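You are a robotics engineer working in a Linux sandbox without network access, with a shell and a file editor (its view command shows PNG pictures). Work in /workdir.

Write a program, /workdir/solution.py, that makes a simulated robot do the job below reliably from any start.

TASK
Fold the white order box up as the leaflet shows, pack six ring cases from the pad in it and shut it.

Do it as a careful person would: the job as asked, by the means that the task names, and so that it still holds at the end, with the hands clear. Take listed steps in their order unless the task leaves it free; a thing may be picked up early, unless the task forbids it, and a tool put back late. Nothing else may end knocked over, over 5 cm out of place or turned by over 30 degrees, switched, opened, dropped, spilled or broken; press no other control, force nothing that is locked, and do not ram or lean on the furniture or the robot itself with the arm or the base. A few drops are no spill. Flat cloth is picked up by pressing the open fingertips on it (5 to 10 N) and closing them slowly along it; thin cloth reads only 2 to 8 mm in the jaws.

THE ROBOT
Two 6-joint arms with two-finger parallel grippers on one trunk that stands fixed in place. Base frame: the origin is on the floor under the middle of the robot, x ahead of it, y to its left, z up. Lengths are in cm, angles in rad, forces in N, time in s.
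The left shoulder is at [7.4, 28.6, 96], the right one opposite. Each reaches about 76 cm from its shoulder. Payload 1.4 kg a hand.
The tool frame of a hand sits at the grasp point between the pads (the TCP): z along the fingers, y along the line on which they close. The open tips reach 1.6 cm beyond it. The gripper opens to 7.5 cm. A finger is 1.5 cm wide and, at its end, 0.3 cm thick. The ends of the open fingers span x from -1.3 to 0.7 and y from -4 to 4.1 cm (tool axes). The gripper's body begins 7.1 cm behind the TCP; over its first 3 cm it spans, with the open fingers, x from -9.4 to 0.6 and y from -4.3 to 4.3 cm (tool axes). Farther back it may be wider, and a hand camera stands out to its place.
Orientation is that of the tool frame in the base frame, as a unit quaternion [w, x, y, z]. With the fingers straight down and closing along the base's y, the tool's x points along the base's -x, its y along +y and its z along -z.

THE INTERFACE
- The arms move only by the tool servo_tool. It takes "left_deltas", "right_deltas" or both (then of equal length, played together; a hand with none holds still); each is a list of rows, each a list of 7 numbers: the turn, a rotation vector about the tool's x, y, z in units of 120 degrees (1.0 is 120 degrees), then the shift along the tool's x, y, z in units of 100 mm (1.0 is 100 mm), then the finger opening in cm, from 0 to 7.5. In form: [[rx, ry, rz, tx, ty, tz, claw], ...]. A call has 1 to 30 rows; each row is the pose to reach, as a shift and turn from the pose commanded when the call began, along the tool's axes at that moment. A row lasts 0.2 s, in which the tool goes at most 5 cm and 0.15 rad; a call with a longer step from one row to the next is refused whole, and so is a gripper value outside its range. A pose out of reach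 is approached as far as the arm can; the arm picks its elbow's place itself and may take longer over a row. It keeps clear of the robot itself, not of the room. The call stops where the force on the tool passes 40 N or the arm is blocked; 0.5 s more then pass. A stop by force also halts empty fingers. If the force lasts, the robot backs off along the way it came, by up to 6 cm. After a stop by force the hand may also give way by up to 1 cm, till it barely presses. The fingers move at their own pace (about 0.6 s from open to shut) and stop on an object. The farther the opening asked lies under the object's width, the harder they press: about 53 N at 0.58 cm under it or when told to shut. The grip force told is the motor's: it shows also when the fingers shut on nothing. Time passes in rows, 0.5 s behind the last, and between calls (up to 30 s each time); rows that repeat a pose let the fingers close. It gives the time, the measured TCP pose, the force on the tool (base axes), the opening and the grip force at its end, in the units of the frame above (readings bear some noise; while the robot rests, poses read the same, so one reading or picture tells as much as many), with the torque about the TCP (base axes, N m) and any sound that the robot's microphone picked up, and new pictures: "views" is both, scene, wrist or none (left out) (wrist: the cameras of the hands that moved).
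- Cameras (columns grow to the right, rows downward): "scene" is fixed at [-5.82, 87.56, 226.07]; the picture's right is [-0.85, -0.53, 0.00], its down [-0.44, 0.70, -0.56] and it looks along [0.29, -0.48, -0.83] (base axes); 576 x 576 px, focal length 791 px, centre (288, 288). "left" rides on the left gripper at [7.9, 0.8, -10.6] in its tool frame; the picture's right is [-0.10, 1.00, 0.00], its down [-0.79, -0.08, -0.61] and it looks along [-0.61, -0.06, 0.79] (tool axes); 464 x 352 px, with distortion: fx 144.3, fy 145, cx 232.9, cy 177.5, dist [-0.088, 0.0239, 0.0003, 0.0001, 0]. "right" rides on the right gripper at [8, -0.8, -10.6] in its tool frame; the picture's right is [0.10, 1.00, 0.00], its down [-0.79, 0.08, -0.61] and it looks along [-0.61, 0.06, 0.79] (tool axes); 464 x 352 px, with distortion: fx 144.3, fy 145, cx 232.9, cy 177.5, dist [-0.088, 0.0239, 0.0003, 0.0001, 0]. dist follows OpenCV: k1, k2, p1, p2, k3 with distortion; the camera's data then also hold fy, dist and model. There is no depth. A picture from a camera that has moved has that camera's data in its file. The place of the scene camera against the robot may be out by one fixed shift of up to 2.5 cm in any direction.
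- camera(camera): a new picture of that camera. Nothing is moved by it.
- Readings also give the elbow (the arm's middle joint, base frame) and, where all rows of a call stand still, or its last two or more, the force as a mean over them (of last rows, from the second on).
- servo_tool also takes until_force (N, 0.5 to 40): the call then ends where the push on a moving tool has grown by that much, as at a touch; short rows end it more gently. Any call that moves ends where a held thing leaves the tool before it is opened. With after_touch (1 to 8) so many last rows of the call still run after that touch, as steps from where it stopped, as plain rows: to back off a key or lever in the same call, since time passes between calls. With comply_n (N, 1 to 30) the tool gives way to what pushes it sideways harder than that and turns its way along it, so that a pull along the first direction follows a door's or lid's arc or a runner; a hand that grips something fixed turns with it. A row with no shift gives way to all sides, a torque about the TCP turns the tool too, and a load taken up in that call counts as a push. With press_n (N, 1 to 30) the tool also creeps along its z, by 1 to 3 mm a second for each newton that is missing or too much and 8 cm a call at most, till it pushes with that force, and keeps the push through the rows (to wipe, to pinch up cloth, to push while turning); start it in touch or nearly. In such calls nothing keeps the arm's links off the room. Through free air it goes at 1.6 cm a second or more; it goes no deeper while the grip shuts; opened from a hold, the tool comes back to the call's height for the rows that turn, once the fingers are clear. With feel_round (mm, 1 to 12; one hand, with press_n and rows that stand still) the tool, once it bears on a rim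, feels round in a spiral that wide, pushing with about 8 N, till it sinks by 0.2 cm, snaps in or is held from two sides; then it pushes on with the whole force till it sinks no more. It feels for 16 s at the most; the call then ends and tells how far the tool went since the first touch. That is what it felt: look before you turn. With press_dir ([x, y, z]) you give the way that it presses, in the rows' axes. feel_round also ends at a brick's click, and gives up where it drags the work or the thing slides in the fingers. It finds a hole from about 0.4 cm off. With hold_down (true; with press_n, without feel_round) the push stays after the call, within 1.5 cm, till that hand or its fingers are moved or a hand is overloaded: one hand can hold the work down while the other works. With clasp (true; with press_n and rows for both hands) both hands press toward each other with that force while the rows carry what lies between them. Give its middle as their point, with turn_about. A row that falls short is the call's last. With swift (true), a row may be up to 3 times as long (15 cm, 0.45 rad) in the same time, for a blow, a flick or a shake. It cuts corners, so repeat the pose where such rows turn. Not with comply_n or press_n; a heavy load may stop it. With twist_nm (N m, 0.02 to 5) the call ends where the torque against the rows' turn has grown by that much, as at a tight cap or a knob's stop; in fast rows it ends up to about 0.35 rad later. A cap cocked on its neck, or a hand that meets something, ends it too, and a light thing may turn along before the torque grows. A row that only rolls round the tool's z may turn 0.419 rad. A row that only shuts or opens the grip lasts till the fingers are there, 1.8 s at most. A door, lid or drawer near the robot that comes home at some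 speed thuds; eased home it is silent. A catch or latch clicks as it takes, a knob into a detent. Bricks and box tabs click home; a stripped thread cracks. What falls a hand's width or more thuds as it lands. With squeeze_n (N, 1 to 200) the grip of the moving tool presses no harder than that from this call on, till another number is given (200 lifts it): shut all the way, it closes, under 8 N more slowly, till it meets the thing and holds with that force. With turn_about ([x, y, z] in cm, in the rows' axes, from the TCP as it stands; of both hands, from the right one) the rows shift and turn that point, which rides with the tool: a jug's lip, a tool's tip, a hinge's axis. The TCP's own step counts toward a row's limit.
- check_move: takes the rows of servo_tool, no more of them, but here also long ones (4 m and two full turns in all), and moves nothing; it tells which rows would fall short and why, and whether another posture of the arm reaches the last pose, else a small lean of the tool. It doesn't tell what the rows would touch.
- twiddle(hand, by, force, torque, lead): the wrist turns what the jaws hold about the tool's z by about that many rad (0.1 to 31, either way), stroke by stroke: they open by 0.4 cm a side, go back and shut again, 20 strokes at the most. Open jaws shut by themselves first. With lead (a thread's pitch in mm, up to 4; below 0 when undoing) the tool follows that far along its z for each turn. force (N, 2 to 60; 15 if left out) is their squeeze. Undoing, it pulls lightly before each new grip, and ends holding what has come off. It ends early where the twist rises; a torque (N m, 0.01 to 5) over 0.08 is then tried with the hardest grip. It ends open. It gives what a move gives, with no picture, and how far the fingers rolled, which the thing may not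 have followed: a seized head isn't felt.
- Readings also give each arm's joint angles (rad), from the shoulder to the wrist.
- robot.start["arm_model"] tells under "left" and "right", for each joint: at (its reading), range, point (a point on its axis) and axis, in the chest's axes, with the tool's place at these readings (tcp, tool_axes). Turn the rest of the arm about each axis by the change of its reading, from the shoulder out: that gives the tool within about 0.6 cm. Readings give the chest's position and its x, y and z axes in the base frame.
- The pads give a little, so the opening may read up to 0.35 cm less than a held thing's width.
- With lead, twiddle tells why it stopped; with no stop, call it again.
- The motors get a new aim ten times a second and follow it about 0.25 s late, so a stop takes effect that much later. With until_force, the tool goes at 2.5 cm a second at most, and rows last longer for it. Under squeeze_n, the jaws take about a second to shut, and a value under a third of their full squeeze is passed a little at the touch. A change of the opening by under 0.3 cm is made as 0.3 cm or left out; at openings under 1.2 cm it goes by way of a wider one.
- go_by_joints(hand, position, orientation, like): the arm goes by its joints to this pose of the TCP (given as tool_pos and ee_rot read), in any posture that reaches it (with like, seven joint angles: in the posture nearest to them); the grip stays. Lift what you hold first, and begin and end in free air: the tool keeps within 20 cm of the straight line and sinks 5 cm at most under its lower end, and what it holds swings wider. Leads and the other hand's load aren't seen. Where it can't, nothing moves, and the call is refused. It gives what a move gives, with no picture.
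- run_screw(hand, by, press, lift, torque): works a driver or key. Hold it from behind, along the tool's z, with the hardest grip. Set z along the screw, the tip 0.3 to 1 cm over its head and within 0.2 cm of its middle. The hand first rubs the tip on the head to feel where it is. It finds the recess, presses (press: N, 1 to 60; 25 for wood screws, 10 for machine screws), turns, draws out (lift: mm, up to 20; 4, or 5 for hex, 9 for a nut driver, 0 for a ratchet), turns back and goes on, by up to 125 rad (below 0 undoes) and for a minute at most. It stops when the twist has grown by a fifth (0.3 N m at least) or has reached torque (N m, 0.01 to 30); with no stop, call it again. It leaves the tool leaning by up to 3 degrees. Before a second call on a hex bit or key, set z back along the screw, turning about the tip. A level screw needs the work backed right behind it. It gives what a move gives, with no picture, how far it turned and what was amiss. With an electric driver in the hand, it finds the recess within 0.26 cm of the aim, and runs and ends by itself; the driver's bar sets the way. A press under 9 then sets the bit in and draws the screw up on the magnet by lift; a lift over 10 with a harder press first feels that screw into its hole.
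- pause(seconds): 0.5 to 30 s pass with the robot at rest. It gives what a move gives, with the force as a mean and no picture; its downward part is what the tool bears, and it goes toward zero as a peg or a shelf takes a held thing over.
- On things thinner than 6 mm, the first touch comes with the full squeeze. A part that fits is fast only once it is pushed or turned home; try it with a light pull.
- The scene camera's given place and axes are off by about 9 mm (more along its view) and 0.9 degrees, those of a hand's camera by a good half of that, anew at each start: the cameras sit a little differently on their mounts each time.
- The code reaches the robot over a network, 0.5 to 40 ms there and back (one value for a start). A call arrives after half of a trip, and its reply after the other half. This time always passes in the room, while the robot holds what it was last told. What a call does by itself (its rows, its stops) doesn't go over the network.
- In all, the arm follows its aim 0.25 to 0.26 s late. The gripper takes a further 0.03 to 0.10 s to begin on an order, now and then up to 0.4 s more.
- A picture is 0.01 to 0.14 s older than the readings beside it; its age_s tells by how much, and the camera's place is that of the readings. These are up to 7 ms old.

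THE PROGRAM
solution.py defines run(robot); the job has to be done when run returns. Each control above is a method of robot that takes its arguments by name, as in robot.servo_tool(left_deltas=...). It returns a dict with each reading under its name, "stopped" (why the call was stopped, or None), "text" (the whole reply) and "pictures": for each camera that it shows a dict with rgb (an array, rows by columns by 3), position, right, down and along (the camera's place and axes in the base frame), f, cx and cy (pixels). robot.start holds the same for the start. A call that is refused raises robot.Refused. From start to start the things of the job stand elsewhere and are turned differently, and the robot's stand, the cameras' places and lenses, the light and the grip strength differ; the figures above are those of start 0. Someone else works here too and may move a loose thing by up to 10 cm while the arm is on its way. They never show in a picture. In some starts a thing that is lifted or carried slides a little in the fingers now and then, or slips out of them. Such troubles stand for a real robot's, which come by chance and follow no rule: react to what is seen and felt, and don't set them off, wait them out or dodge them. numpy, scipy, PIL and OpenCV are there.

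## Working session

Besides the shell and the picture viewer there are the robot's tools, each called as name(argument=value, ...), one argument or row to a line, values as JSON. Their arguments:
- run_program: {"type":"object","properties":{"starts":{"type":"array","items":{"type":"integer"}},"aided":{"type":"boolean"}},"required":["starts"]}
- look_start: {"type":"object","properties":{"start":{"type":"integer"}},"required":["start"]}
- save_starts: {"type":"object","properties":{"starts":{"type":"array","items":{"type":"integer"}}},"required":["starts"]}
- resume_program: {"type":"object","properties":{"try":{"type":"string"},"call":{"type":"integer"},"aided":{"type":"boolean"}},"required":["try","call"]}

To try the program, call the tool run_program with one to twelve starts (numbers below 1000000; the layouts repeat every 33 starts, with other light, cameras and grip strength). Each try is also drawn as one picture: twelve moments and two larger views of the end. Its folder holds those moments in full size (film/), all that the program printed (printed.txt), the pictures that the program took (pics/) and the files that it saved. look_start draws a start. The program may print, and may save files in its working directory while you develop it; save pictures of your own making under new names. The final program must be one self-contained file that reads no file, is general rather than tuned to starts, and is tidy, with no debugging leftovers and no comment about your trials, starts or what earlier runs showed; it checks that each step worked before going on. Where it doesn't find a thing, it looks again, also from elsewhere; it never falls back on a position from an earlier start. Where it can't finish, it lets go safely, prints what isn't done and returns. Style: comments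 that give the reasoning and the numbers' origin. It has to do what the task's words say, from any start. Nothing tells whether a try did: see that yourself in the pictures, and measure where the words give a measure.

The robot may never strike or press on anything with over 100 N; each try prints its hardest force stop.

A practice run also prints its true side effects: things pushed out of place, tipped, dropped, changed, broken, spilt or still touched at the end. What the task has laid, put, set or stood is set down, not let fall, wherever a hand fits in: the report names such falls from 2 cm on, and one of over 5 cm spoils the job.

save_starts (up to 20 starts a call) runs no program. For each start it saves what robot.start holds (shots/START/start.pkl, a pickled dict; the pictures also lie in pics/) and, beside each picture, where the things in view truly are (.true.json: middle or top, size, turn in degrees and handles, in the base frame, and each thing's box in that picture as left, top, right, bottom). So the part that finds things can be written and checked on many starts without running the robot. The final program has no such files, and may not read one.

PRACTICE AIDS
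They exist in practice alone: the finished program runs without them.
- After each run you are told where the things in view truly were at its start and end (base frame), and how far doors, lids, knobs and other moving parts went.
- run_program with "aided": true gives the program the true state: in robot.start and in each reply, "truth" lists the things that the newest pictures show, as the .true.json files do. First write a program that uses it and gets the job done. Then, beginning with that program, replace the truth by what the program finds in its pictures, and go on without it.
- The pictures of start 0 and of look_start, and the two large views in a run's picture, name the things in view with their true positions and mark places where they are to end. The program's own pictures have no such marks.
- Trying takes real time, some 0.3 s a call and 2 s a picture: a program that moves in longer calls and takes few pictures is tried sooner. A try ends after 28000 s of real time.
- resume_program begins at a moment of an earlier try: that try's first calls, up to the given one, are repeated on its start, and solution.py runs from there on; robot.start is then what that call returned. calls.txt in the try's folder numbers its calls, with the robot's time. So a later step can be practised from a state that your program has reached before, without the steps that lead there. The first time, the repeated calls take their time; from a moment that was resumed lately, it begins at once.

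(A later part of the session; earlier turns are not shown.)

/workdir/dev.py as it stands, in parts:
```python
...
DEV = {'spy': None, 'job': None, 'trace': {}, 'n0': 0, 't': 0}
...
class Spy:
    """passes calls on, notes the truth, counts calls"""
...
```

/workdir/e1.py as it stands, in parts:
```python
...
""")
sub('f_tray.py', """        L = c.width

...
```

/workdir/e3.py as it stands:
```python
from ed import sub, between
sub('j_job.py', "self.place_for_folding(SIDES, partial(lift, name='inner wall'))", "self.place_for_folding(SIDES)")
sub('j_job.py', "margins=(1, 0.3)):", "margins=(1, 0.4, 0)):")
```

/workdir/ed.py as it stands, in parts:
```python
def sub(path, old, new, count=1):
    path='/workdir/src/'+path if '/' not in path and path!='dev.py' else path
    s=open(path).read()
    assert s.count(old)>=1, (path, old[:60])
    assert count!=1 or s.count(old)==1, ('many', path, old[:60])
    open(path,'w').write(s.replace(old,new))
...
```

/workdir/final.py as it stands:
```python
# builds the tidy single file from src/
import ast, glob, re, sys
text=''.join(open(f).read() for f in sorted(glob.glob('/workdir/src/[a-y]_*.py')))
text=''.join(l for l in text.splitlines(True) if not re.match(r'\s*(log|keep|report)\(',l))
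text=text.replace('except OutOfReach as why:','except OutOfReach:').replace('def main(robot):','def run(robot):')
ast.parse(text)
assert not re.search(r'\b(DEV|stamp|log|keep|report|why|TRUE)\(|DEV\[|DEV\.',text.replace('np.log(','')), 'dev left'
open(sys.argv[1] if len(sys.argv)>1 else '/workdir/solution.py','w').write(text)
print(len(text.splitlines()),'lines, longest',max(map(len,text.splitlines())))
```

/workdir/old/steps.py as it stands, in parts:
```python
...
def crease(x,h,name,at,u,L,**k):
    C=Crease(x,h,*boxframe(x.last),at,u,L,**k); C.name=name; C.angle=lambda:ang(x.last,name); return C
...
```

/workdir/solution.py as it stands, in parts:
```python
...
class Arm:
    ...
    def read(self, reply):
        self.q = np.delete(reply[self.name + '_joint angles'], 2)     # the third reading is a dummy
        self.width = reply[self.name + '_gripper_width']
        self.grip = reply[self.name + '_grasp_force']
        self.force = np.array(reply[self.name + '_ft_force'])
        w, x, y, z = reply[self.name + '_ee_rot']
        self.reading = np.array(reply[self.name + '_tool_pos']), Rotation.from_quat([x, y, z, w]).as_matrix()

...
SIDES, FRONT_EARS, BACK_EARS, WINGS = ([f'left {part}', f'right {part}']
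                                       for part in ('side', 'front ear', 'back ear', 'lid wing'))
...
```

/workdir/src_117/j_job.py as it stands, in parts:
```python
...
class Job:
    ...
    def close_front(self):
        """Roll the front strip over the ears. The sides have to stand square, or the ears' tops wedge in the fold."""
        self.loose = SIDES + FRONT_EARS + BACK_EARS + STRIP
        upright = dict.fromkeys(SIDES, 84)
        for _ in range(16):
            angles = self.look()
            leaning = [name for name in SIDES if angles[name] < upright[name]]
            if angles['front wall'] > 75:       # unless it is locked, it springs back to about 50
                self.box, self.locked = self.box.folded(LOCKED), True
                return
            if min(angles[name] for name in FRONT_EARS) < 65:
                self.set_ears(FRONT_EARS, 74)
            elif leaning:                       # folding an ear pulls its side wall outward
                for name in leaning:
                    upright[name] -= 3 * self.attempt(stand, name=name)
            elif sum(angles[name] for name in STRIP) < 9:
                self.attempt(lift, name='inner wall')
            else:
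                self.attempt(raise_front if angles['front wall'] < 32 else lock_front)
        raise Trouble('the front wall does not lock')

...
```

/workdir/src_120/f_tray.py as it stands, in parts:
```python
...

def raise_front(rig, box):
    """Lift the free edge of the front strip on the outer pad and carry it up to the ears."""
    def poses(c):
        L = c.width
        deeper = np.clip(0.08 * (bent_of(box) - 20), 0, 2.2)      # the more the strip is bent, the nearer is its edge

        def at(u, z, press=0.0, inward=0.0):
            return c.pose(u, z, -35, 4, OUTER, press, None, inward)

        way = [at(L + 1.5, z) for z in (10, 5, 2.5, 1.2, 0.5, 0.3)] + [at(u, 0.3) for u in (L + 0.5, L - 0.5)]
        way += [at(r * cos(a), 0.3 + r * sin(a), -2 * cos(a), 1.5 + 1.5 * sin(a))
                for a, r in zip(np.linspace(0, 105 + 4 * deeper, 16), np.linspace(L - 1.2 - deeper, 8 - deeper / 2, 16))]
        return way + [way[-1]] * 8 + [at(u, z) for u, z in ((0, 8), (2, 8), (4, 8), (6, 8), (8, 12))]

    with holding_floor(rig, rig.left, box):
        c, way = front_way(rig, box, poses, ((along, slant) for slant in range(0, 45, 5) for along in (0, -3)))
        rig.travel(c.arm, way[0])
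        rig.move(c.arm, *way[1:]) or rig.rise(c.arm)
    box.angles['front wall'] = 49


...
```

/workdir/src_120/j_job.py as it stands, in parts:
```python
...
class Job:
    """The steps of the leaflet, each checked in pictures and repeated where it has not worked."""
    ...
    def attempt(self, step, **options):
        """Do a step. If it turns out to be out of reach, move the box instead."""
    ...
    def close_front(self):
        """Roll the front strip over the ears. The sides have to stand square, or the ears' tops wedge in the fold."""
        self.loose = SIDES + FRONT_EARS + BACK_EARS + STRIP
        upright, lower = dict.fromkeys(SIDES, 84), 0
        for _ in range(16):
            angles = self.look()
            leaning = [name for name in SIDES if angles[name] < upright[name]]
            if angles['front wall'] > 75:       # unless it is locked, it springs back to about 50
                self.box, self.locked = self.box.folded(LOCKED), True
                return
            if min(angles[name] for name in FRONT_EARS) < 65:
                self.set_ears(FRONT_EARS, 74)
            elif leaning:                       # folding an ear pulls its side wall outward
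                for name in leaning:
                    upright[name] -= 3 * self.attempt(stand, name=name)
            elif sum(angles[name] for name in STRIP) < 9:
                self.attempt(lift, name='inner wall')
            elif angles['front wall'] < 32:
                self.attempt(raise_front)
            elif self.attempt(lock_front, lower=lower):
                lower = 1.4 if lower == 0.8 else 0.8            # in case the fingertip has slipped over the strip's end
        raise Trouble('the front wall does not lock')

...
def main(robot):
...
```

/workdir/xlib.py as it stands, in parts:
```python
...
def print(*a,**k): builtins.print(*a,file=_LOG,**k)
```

View /tmp/chk.png

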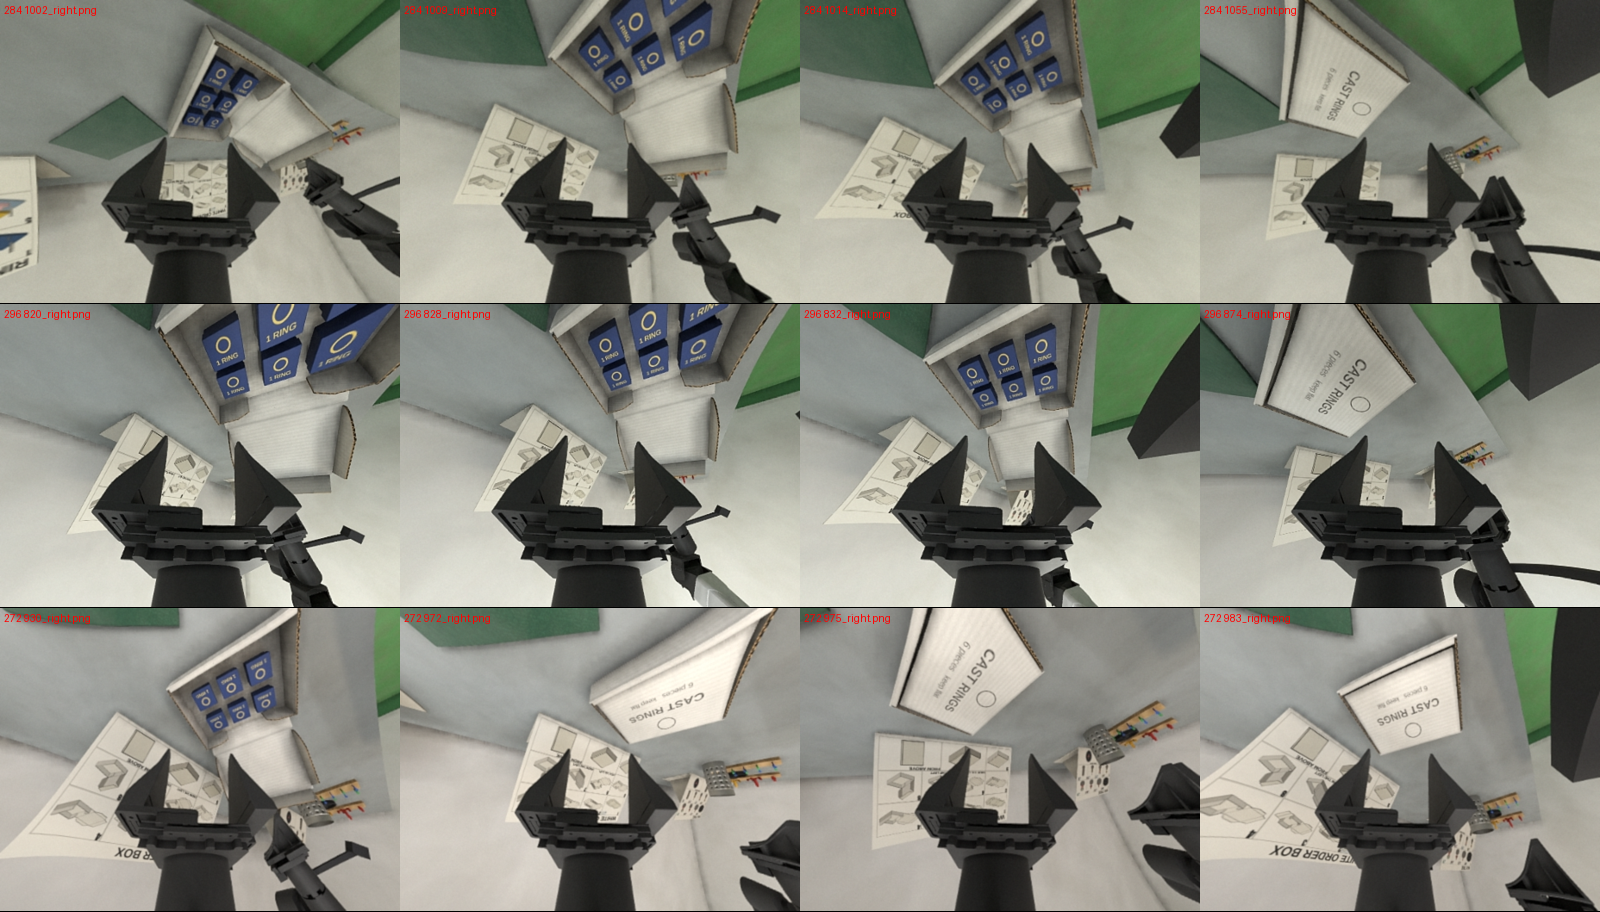

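View /tmp/chk2.png

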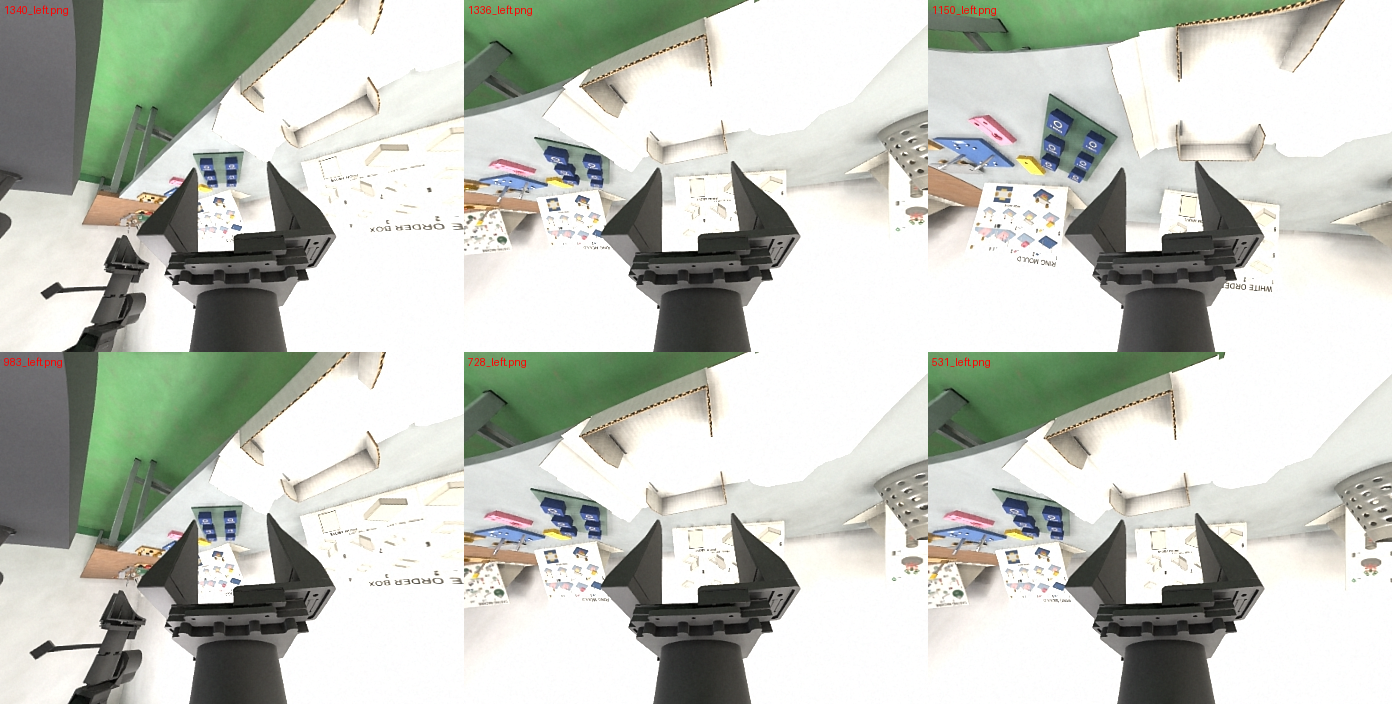

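```bash
cd /workdir; cat > /tmp/e8.py <<'E'
exec(open('/workdir/ed.py').read())
sub('f_tray.py', '''def raise_front(rig, box):
    """Lift the free edge of the front strip on the outer pad and carry it up to the ears."""''', '''def raise_front(rig, box, nearer):
    """Lift the free edge of the front strip on the outer pad and carry it up to the ears, so much `nearer` to the crease."""''')
sub('f_tray.py', 'np.linspace(L - 1.2 - deeper, 8 - deeper / 2, 16))]', 'np.linspace(L - 1.2 - deeper, 8 - deeper / 2, 16) - nearer)]')
sub('j_job.py', "upright, lower = dict.fromkeys(SIDES, 84), 0\n", "upright = dict.fromkeys(SIDES, 84)\n        nearer = lower = 0                      # a further try keeps farther from the strip's end, in case that slipped off the finger\n")
sub('j_job.py', "                self.attempt(raise_front)\n", "                if self.attempt(raise_front, nearer=nearer):\n                    nearer = 2 if nearer == 1 else 1\n")
sub('j_job.py', "lower = 1.4 if lower == 0.8 else 0.8            # in case the fingertip has slipped over the strip's end", "lower = 1.4 if lower == 0.8 else 0.8")
E
python3 /tmp/e8.py; cat > exp52.py <<'E'


def run(robot):
    DEV['limit'] = 930
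    def stop(self): raise SystemError('test ends: front wall locked')
    Job.crease_lid = stop
    main(Spy(robot))
    raise SystemError('test ends')
E
./mk.sh exp52.py; grep -n "raise_front" src/*.py | cut -c1-110; python3 - <<'E'
L=[l.split() for l in open('/workdir/runs/120_start291/calls.txt')]
L=[l for l in L if l and l[0].isdigit()]
k=[l[3][:2] for l in L]
pat=['ch','se','se','ch','se','se','se','se','se','se','ch']
print([(L[i][0],L[i][1]) for i in range(len(k)) if k[i:i+len(pat)]==pat][:8])
E
```

```text
src/f_tray.py:107:def raise_front(rig, box, nearer):
src/j_job.py:234:                if self.attempt(raise_front, nearer=nearer):
[('394', '575.1'), ('413', '603.9'), ('431', '635.5'), ('449', '664.0'), ('467', '697.3'), ('508', '767.1'), ('526', '800.2'), ('544', '828.7')]
```

run_program(
  starts=[291,241],
  aided=true,
)

```text
start 291: the program crashed; ended at 521 s after 1022 calls; force stops 0; side effects: none; picture: runs/121_start291/film.png
truly, at the start (base frame, cm): white order box middle [48.9, 23.2, 75.1], turned -17.0 degrees; ring case middle [51.5, -18.9, 76.9], turned 52.0 degrees; white order box inside top [49.0, 23.4, 75.3], turned -17.0 degrees; ring case middle [63.1, -18.9, 76.9], turned 43.0 degrees; ring case middle [56.9, -13.1, 76.9], turned 48.0 degrees; ring case middle [45.3, -13.1, 76.9], turned 44.0 degrees; ring case middle [57.6, -24.8, 76.9], turned 50.0 degrees; ring case middle [50.7, -7.3, 76.9], turned 51.0 degrees; white order box left front ear middle [33.7, 16.8, 75.1], turned to -0.0 degrees (shut 90.0, open 0.0); white order box inner wall middle [44.1, 7.8, 75.1], turned to 0.0 degrees (shut 90.0, open 0.0); white order box wall top middle [44.9, 10.4, 75.1], turned to 0.0 degrees (shut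 90.0, open 0.0); white order box front wall middle [45.7, 13.1, 75.1], turned to -0.0 degrees (shut 90.0, open 0.0); white order box left side middle [36.9, 27.0, 75.1], turned to 0.0 degrees (shut 90.0, open 0.0); white order box right front ear middle [57.7, 9.2, 75.1], turned to -0.0 degrees (shut 90.0, open 0.0); locating pin middle [43.0, -63.5, 76.6], turned -90.0 degrees; white order box left back ear middle [40.1, 37.1, 75.1], turned to 0.0 degrees (shut 90.0, open 0.0)
truly, at the end (base frame, cm): white order box middle [43.1, 21.8, 75.1], turned 1.0 degrees; ring case middle [51.5, -18.9, 76.9], turned 52.0 degrees; white order box inside top [43.1, 21.9, 75.3], turned 1.0 degrees; ring case middle [63.1, -18.9, 76.9], turned 43.0 degrees; ring case middle [56.9, -13.1, 76.9], turned 48.0 degrees; ring case middle [45.3, -13.1, 76.9], turned 44.0 degrees; ring case middle [57.6, -24.8, 76.9], turned 50.0 degrees; ring case middle [50.7, -7.3, 76.9], turned 51.0 degrees; white order box left back ear middle [34.5, 29.1, 78.4], turned to 95.8 degrees (shut 90.0, open 0.0); white order box left lid wing middle [31.0, 42.5, 75.2], turned to 0.0 degrees (shut 90.0, open 0.0); white order box lid middle [42.6, 42.5, 75.1], turned to -0.0 degrees (shut 90.0, open 0.0); white order box back wall middle [42.9, 32.4, 75.1], turned to 0.0 degrees (shut 90.0, open 0.0); white order box left side middle [32.1, 21.5, 77.4], turned to 68.7 degrees (shut 90.0, open 0.0); pink mould half middle [47.5, -35.0, 75.8], turned -84.0 degrees; white order box lid flap middle [42.4, 52.1, 75.2], turned to 0.1 degrees (shut 90.0, open 0.0); white order box right lid wing middle [54.2, 43.1, 75.2], turned to 0.6 degrees (shut 90.0, open 0.0)
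truly, parts that move: white order box left front ear turns from 90 (shut) to 0 (open) degrees: -0 at the start, -16.8 to 0.8 on the way, -4.2 at the end; white order box inner wall turns from 90 (shut) to 0 (open) degrees: 0 at the start, 0 to 19.9 on the way, 19.8 at the end; white order box wall top turns from 90 (shut) to 0 (open) degrees: 0 at the start, -0.5 to 0.2 on the way, -0.5 at the end; white order box front wall turns from 90 (shut) to 0 (open) degrees: -0 at the start, -1.3 to 1 on the way, 0.1 at the end; white order box left side turns from 90 (shut) to 0 (open) degrees: 0 at the start, 0 to 143.9 on the way, 68.7 at the end; white order box right front ear turns from 90 (shut) to 0 (open) degrees: -0 at the start, -0 to 1.1 on the way, 0.6 at the end; white order box left back ear turns from 90 (shut) to 0 (open) degrees: 0 at the start, -17.1 to 172 on the way, 95.8 at the end; white order box left lid wing turns from 90 (shut) to 0 (open) degrees: 0 at the start, 0 to 0 on the way, 0 at the end
Setback in turning the ears in: every place for the box is out of reach.
Setback in turning the ears in: every place for the box is out of reach.
Setback in turning the ears in: every place for the box is out of reach.
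Not done: turning the ears in, locking the front wall, creasing the lid, raising the back wall, packing, shutting the lid.
Traceback (most recent call last):
  File "solution.py", line 2411, in run
    raise SystemError('test ends')
SystemError: test ends

start 241: the program crashed; ended at 537 s after 361 calls; force stops 0; side effects: none; picture: runs/121_start241/film.png
truly, at the start (base frame, cm): white order box middle [49.3, 23.0, 75.1], turned 36.0 degrees; ring case middle [54.1, -6.8, 76.9], turned -11.0 degrees; white order box inside top [49.2, 23.1, 75.3], turned 36.0 degrees; ring case middle [41.9, -21.1, 76.9], turned -12.0 degrees; ring case middle [49.6, -23.2, 76.9], turned -19.0 degrees; ring case middle [51.8, -15.0, 76.9], turned -14.0 degrees; ring case middle [44.1, -12.9, 76.9], turned -10.0 degrees; ring case middle [46.3, -4.7, 76.9], turned -18.0 degrees; white order box left side middle [39.1, 15.6, 75.1], turned to 0.0 degrees (shut 90.0, open 0.0); white order box left back ear middle [32.9, 24.2, 75.1], turned to 0.0 degrees (shut 90.0, open 0.0); white order box left front ear middle [45.3, 6.9, 75.1], turned to 0.0 degrees (shut 90.0, open 0.0); white order box left lid wing middle [27.6, 33.3, 75.1], turned to -0.0 degrees (shut 90.0, open 0.0); white order box back wall middle [43.1, 31.6, 75.1], turned to -0.0 degrees (shut 90.0, open 0.0); pink mould half middle [47.5, -35.0, 75.8], turned -84.0 degrees; white order box front wall middle [55.5, 14.3, 75.1], turned to -0.0 degrees (shut 90.0, open 0.0); white order box wall top middle [57.1, 12.1, 75.1], turned to 0.0 degrees (shut 90.0, open 0.0)
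truly, at the end (base frame, cm): white order box middle [43.3, 22.3, 75.1], turned 0.0 degrees; ring case middle [54.1, -6.8, 76.9], turned -11.0 degrees; white order box inside top [43.3, 22.5, 75.3], turned 0.0 degrees; ring case middle [41.9, -21.1, 76.9], turned -12.0 degrees; ring case middle [49.6, -23.2, 76.9], turned -19.0 degrees; ring case middle [51.8, -15.0, 76.9], turned -14.0 degrees; ring case middle [44.1, -12.9, 76.9], turned -10.0 degrees; ring case middle [46.3, -4.7, 76.9], turned -18.0 degrees; white order box left side middle [33.1, 22.2, 77.6], turned to 89.0 degrees (shut 90.0, open 0.0); white order box wall top middle [43.4, 14.4, 80.1], turned to 82.8 degrees (shut 90.0, open 0.0); white order box inner wall middle [43.4, 14.8, 77.7], turned to 96.3 degrees (shut 90.0, open 0.0); white order box front wall middle [43.4, 14.1, 77.6], turned to 89.4 degrees (shut 90.0, open 0.0); white order box left back ear middle [35.8, 29.8, 77.6], turned to 95.7 degrees (shut 90.0, open 0.0); pink mould half middle [47.5, -35.0, 75.8], turned -84.0 degrees; white order box right side middle [53.5, 22.4, 77.6], turned to 89.0 degrees (shut 90.0, open 0.0); white order box back wall middle [43.2, 32.9, 75.1], turned to -0.0 degrees (shut 90.0, open 0.0)
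truly, parts that move: white order box left side turns from 90 (shut) to 0 (open) degrees: 0 at the start, 0 to 147.4 on the way, 89 at the end; white order box left back ear turns from 90 (shut) to 0 (open) degrees: 0 at the start, -27 to 172 on the way, 95.7 at the end; white order box left front ear turns from 90 (shut) to 0 (open) degrees: 0 at the start, -26.6 to 169.5 on the way, 89.6 at the end; white order box left lid wing turns from 90 (shut) to 0 (open) degrees: -0 at the start, -0 to -0 on the way, -0 at the end; white order box back wall turns from 90 (shut) to 0 (open) degrees: -0 at the start, -1.4 to 0.3 on the way, -0 at the end; white order box front wall turns from 90 (shut) to 0 (open) degrees: -0 at the start, -0.5 to 90.6 on the way, 89.4 at the end; white order box wall top turns from 90 (shut) to 0 (open) degrees: 0 at the start, -0.5 to 83.3 on the way, 82.8 at the end; white order box lid turns from 90 (shut) to 0 (open) degrees: -0 at the start, -0.5 to 0.1 on the way, -0 at the end
Traceback (most recent call last):
  File "solution.py", line 2410, in run
    main(Spy(robot))
    ~~~~^^^^^^^^^^^^
  File "solution.py", line 2273, in main
    stages[0][1]()
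    ~~~~~~~~~~~~^^
  File "solution.py", line 2408, in stop
    def stop(self): raise SystemError('test ends: front wall locked')
                    ^^^^^^^^^^^^^^^^^^^^^^^^^^^^^^^^^^^^^^^^^^^^^^^^^
SystemError: test ends: front wall locked
```

```bash
cd /workdir; cp final_120.py solution.py; for s in 291 241; do echo "== $s"; awk '/DONE turning the ears/{f=1} f' runs/121_start$s/log.txt | grep -v resync | sed 's/ (right hand): the held thing left.*/ R-left/; s/STOP stopped in//; s/lbe=[0-9]* rbe=[0-9]*//' | cut -c1-150 | head -48; done
```

```text
== 291
== 241
DONE turning the ears in #297/423s
#297/423s stand left side
#300/436s stand right side
  #312/456s see 0.65/562 at 43.6 22.4 1 err 0.1 -0.1 0.6 ls=87 rs=85 lfe=94 rfe=87?  fw=3(0) wt=-1? iw=16?
#312/456s raise_front
  #330/484s see 0.62/583 at 43.6 22.4 1 err 0.1 -0.1 0.7 ls=87 rs=85? lfe=94 rfe=88?  fw=47 wt=1 iw=20
#330/484s lock_front
    row 30 R-left
    rolled -7 20 [-0.9  1.1 -0.1] w 1.1 ls=88 rs=85 fw=90 wt=56 iw=121 mv [-0.2 -0. ] left [-1.1  5.  10. ]
#341/514s press_tabs
   SOUND #346/520s heard: click, click
    row 11 R-left
   STOP left hand out of reach, approached as far as the arm can: row 3 (row 3: the arm would meet the other arm; short by 0.8 cm and 0.017 rad)
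    rolled -7 20 [-0.7  1.1  0.4] w 1.0 ls=89 rs=89 fw=90 wt=83 iw=97 mv [-0.3 -0.2] left [ 3.2 -7.3  4.8]
  #361/537s see 0.59/468 at 43.2 22.1 1 err -0.1 -0.2 0.6 ls=90 rs=90? lfe=90 rfe=90 ? fw=90 wt=80(83) iw=99(96)
DONE locking the front wall #361/537s
```

```bash
cd /workdir; grep -v resync runs/121_start291/log.txt | cut -c1-175 | tail -22; echo; rm -rf src_121; mv src src_121; cp -r src_120 src; python3 final.py /tmp/f.py; cmp /tmp/f.py solution.py && cmp solution.py final_120.py && echo "solution.py is the build of run 120"; grep -nE "\b(open|pickle|truth|DEV|log|keep|report)\(|truth|pickle" solution.py | head; grep -n "^def run" solution.py
```

```text
  #239/308s see 0.41/479 at 43.4 21.5 1 err 0.4 0.4 0.2 ls=84 rs=66? iw=3? rfe=4? rbe=5? lfe=-4 lbe=-5
#242/314s lift inner wall
    pinched [-0.1  0.1  0.6] w 4.3 g 17 true 5
  #258/335s BAD 0.39/480 at 43.5 21.4 1 err 0.4 -0.2 0.1 ls=84 rs=87? iw=11? rfe=0? rbe=-0? lfe=-4 lbe=-5
  #258/335s BAD 0.39/480 at 43.5 21.4 1 err 0.4 -0.2 0.1 ls=84 rs=87? iw=11? rfe=0? rbe=-0? lfe=-4 lbe=-5
  #267/350s see 0.63/489 at 43.3 21.8 1 err 0.2 0.2 -0.0 ls=84 rs=3? iw=21 rfe=1? rbe=-1? lfe=-5 lbe=-5
  #267/350s see 0.56/962 at 43.4 21.9 1 err 0.3 0.3 0.1 ls=84 rs=3? iw=22 rfe=1? rbe=-1? lfe=-4 lbe=-5
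#273/370s fold_ear left back ear
    hand [-0. 40.] 30 slack 0.57
#277/382s fold_ear right back ear
  cannot fold_ears the right back ear is out of reach None
SETBACK every place for the box is out of reach None
  #640/422s BAD 0.36/498 at 43.5 21.9 1 err 0.4 0.2 -0.1 ls=69 rs=68? iw=25(20) rfe=2? rbe=11? lfe=-4 lbe=96
  #640/422s BAD 0.36/498 at 43.5 21.9 1 err 0.4 0.2 -0.1 ls=69 rs=68? iw=25(20) rfe=2? rbe=11? lfe=-4 lbe=96
  #648/437s see 0.58/483 at 43.4 21.9 1 err 0.3 0.2 -0.1 ls=69 rs=3(1) iw=22 rfe=1? rbe=-1? lfe=-4 lbe=96
#653/448s fold_ear right back ear
  cannot fold_ears the right back ear is out of reach None
SETBACK every place for the box is out of reach None
  #840/482s see 0.51/477 at 43.5 22.0 1 err 0.4 0.3 0.1 ls=69 rs=3? iw=23? rfe=1? rbe=-1? lfe=-4 lbe=96
#845/495s fold_ear right back ear
  cannot fold_ears the right back ear is out of reach None
SETBACK every place for the box is out of reach None

2255 lines, longest 139
solution.py is the build of run 120
151:        """How far (rad) a waypoint keeps off the joints' limits, as read and in truth; below 0 it is out of reach."""
594:    fall = -np.dstack(np.gradient(cv2.GaussianBlur(np.log(grey + 10), (0, 0), 1.3))) * shows[..., None]
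613:    red, green, blue = np.moveaxis(np.log(rgb / white + 0.06), 2, 0)
741:        smooth = cv2.GaussianBlur(np.log(rgb + 0.1 * white), (0, 0), 0.9)
2239:def run(robot):
```

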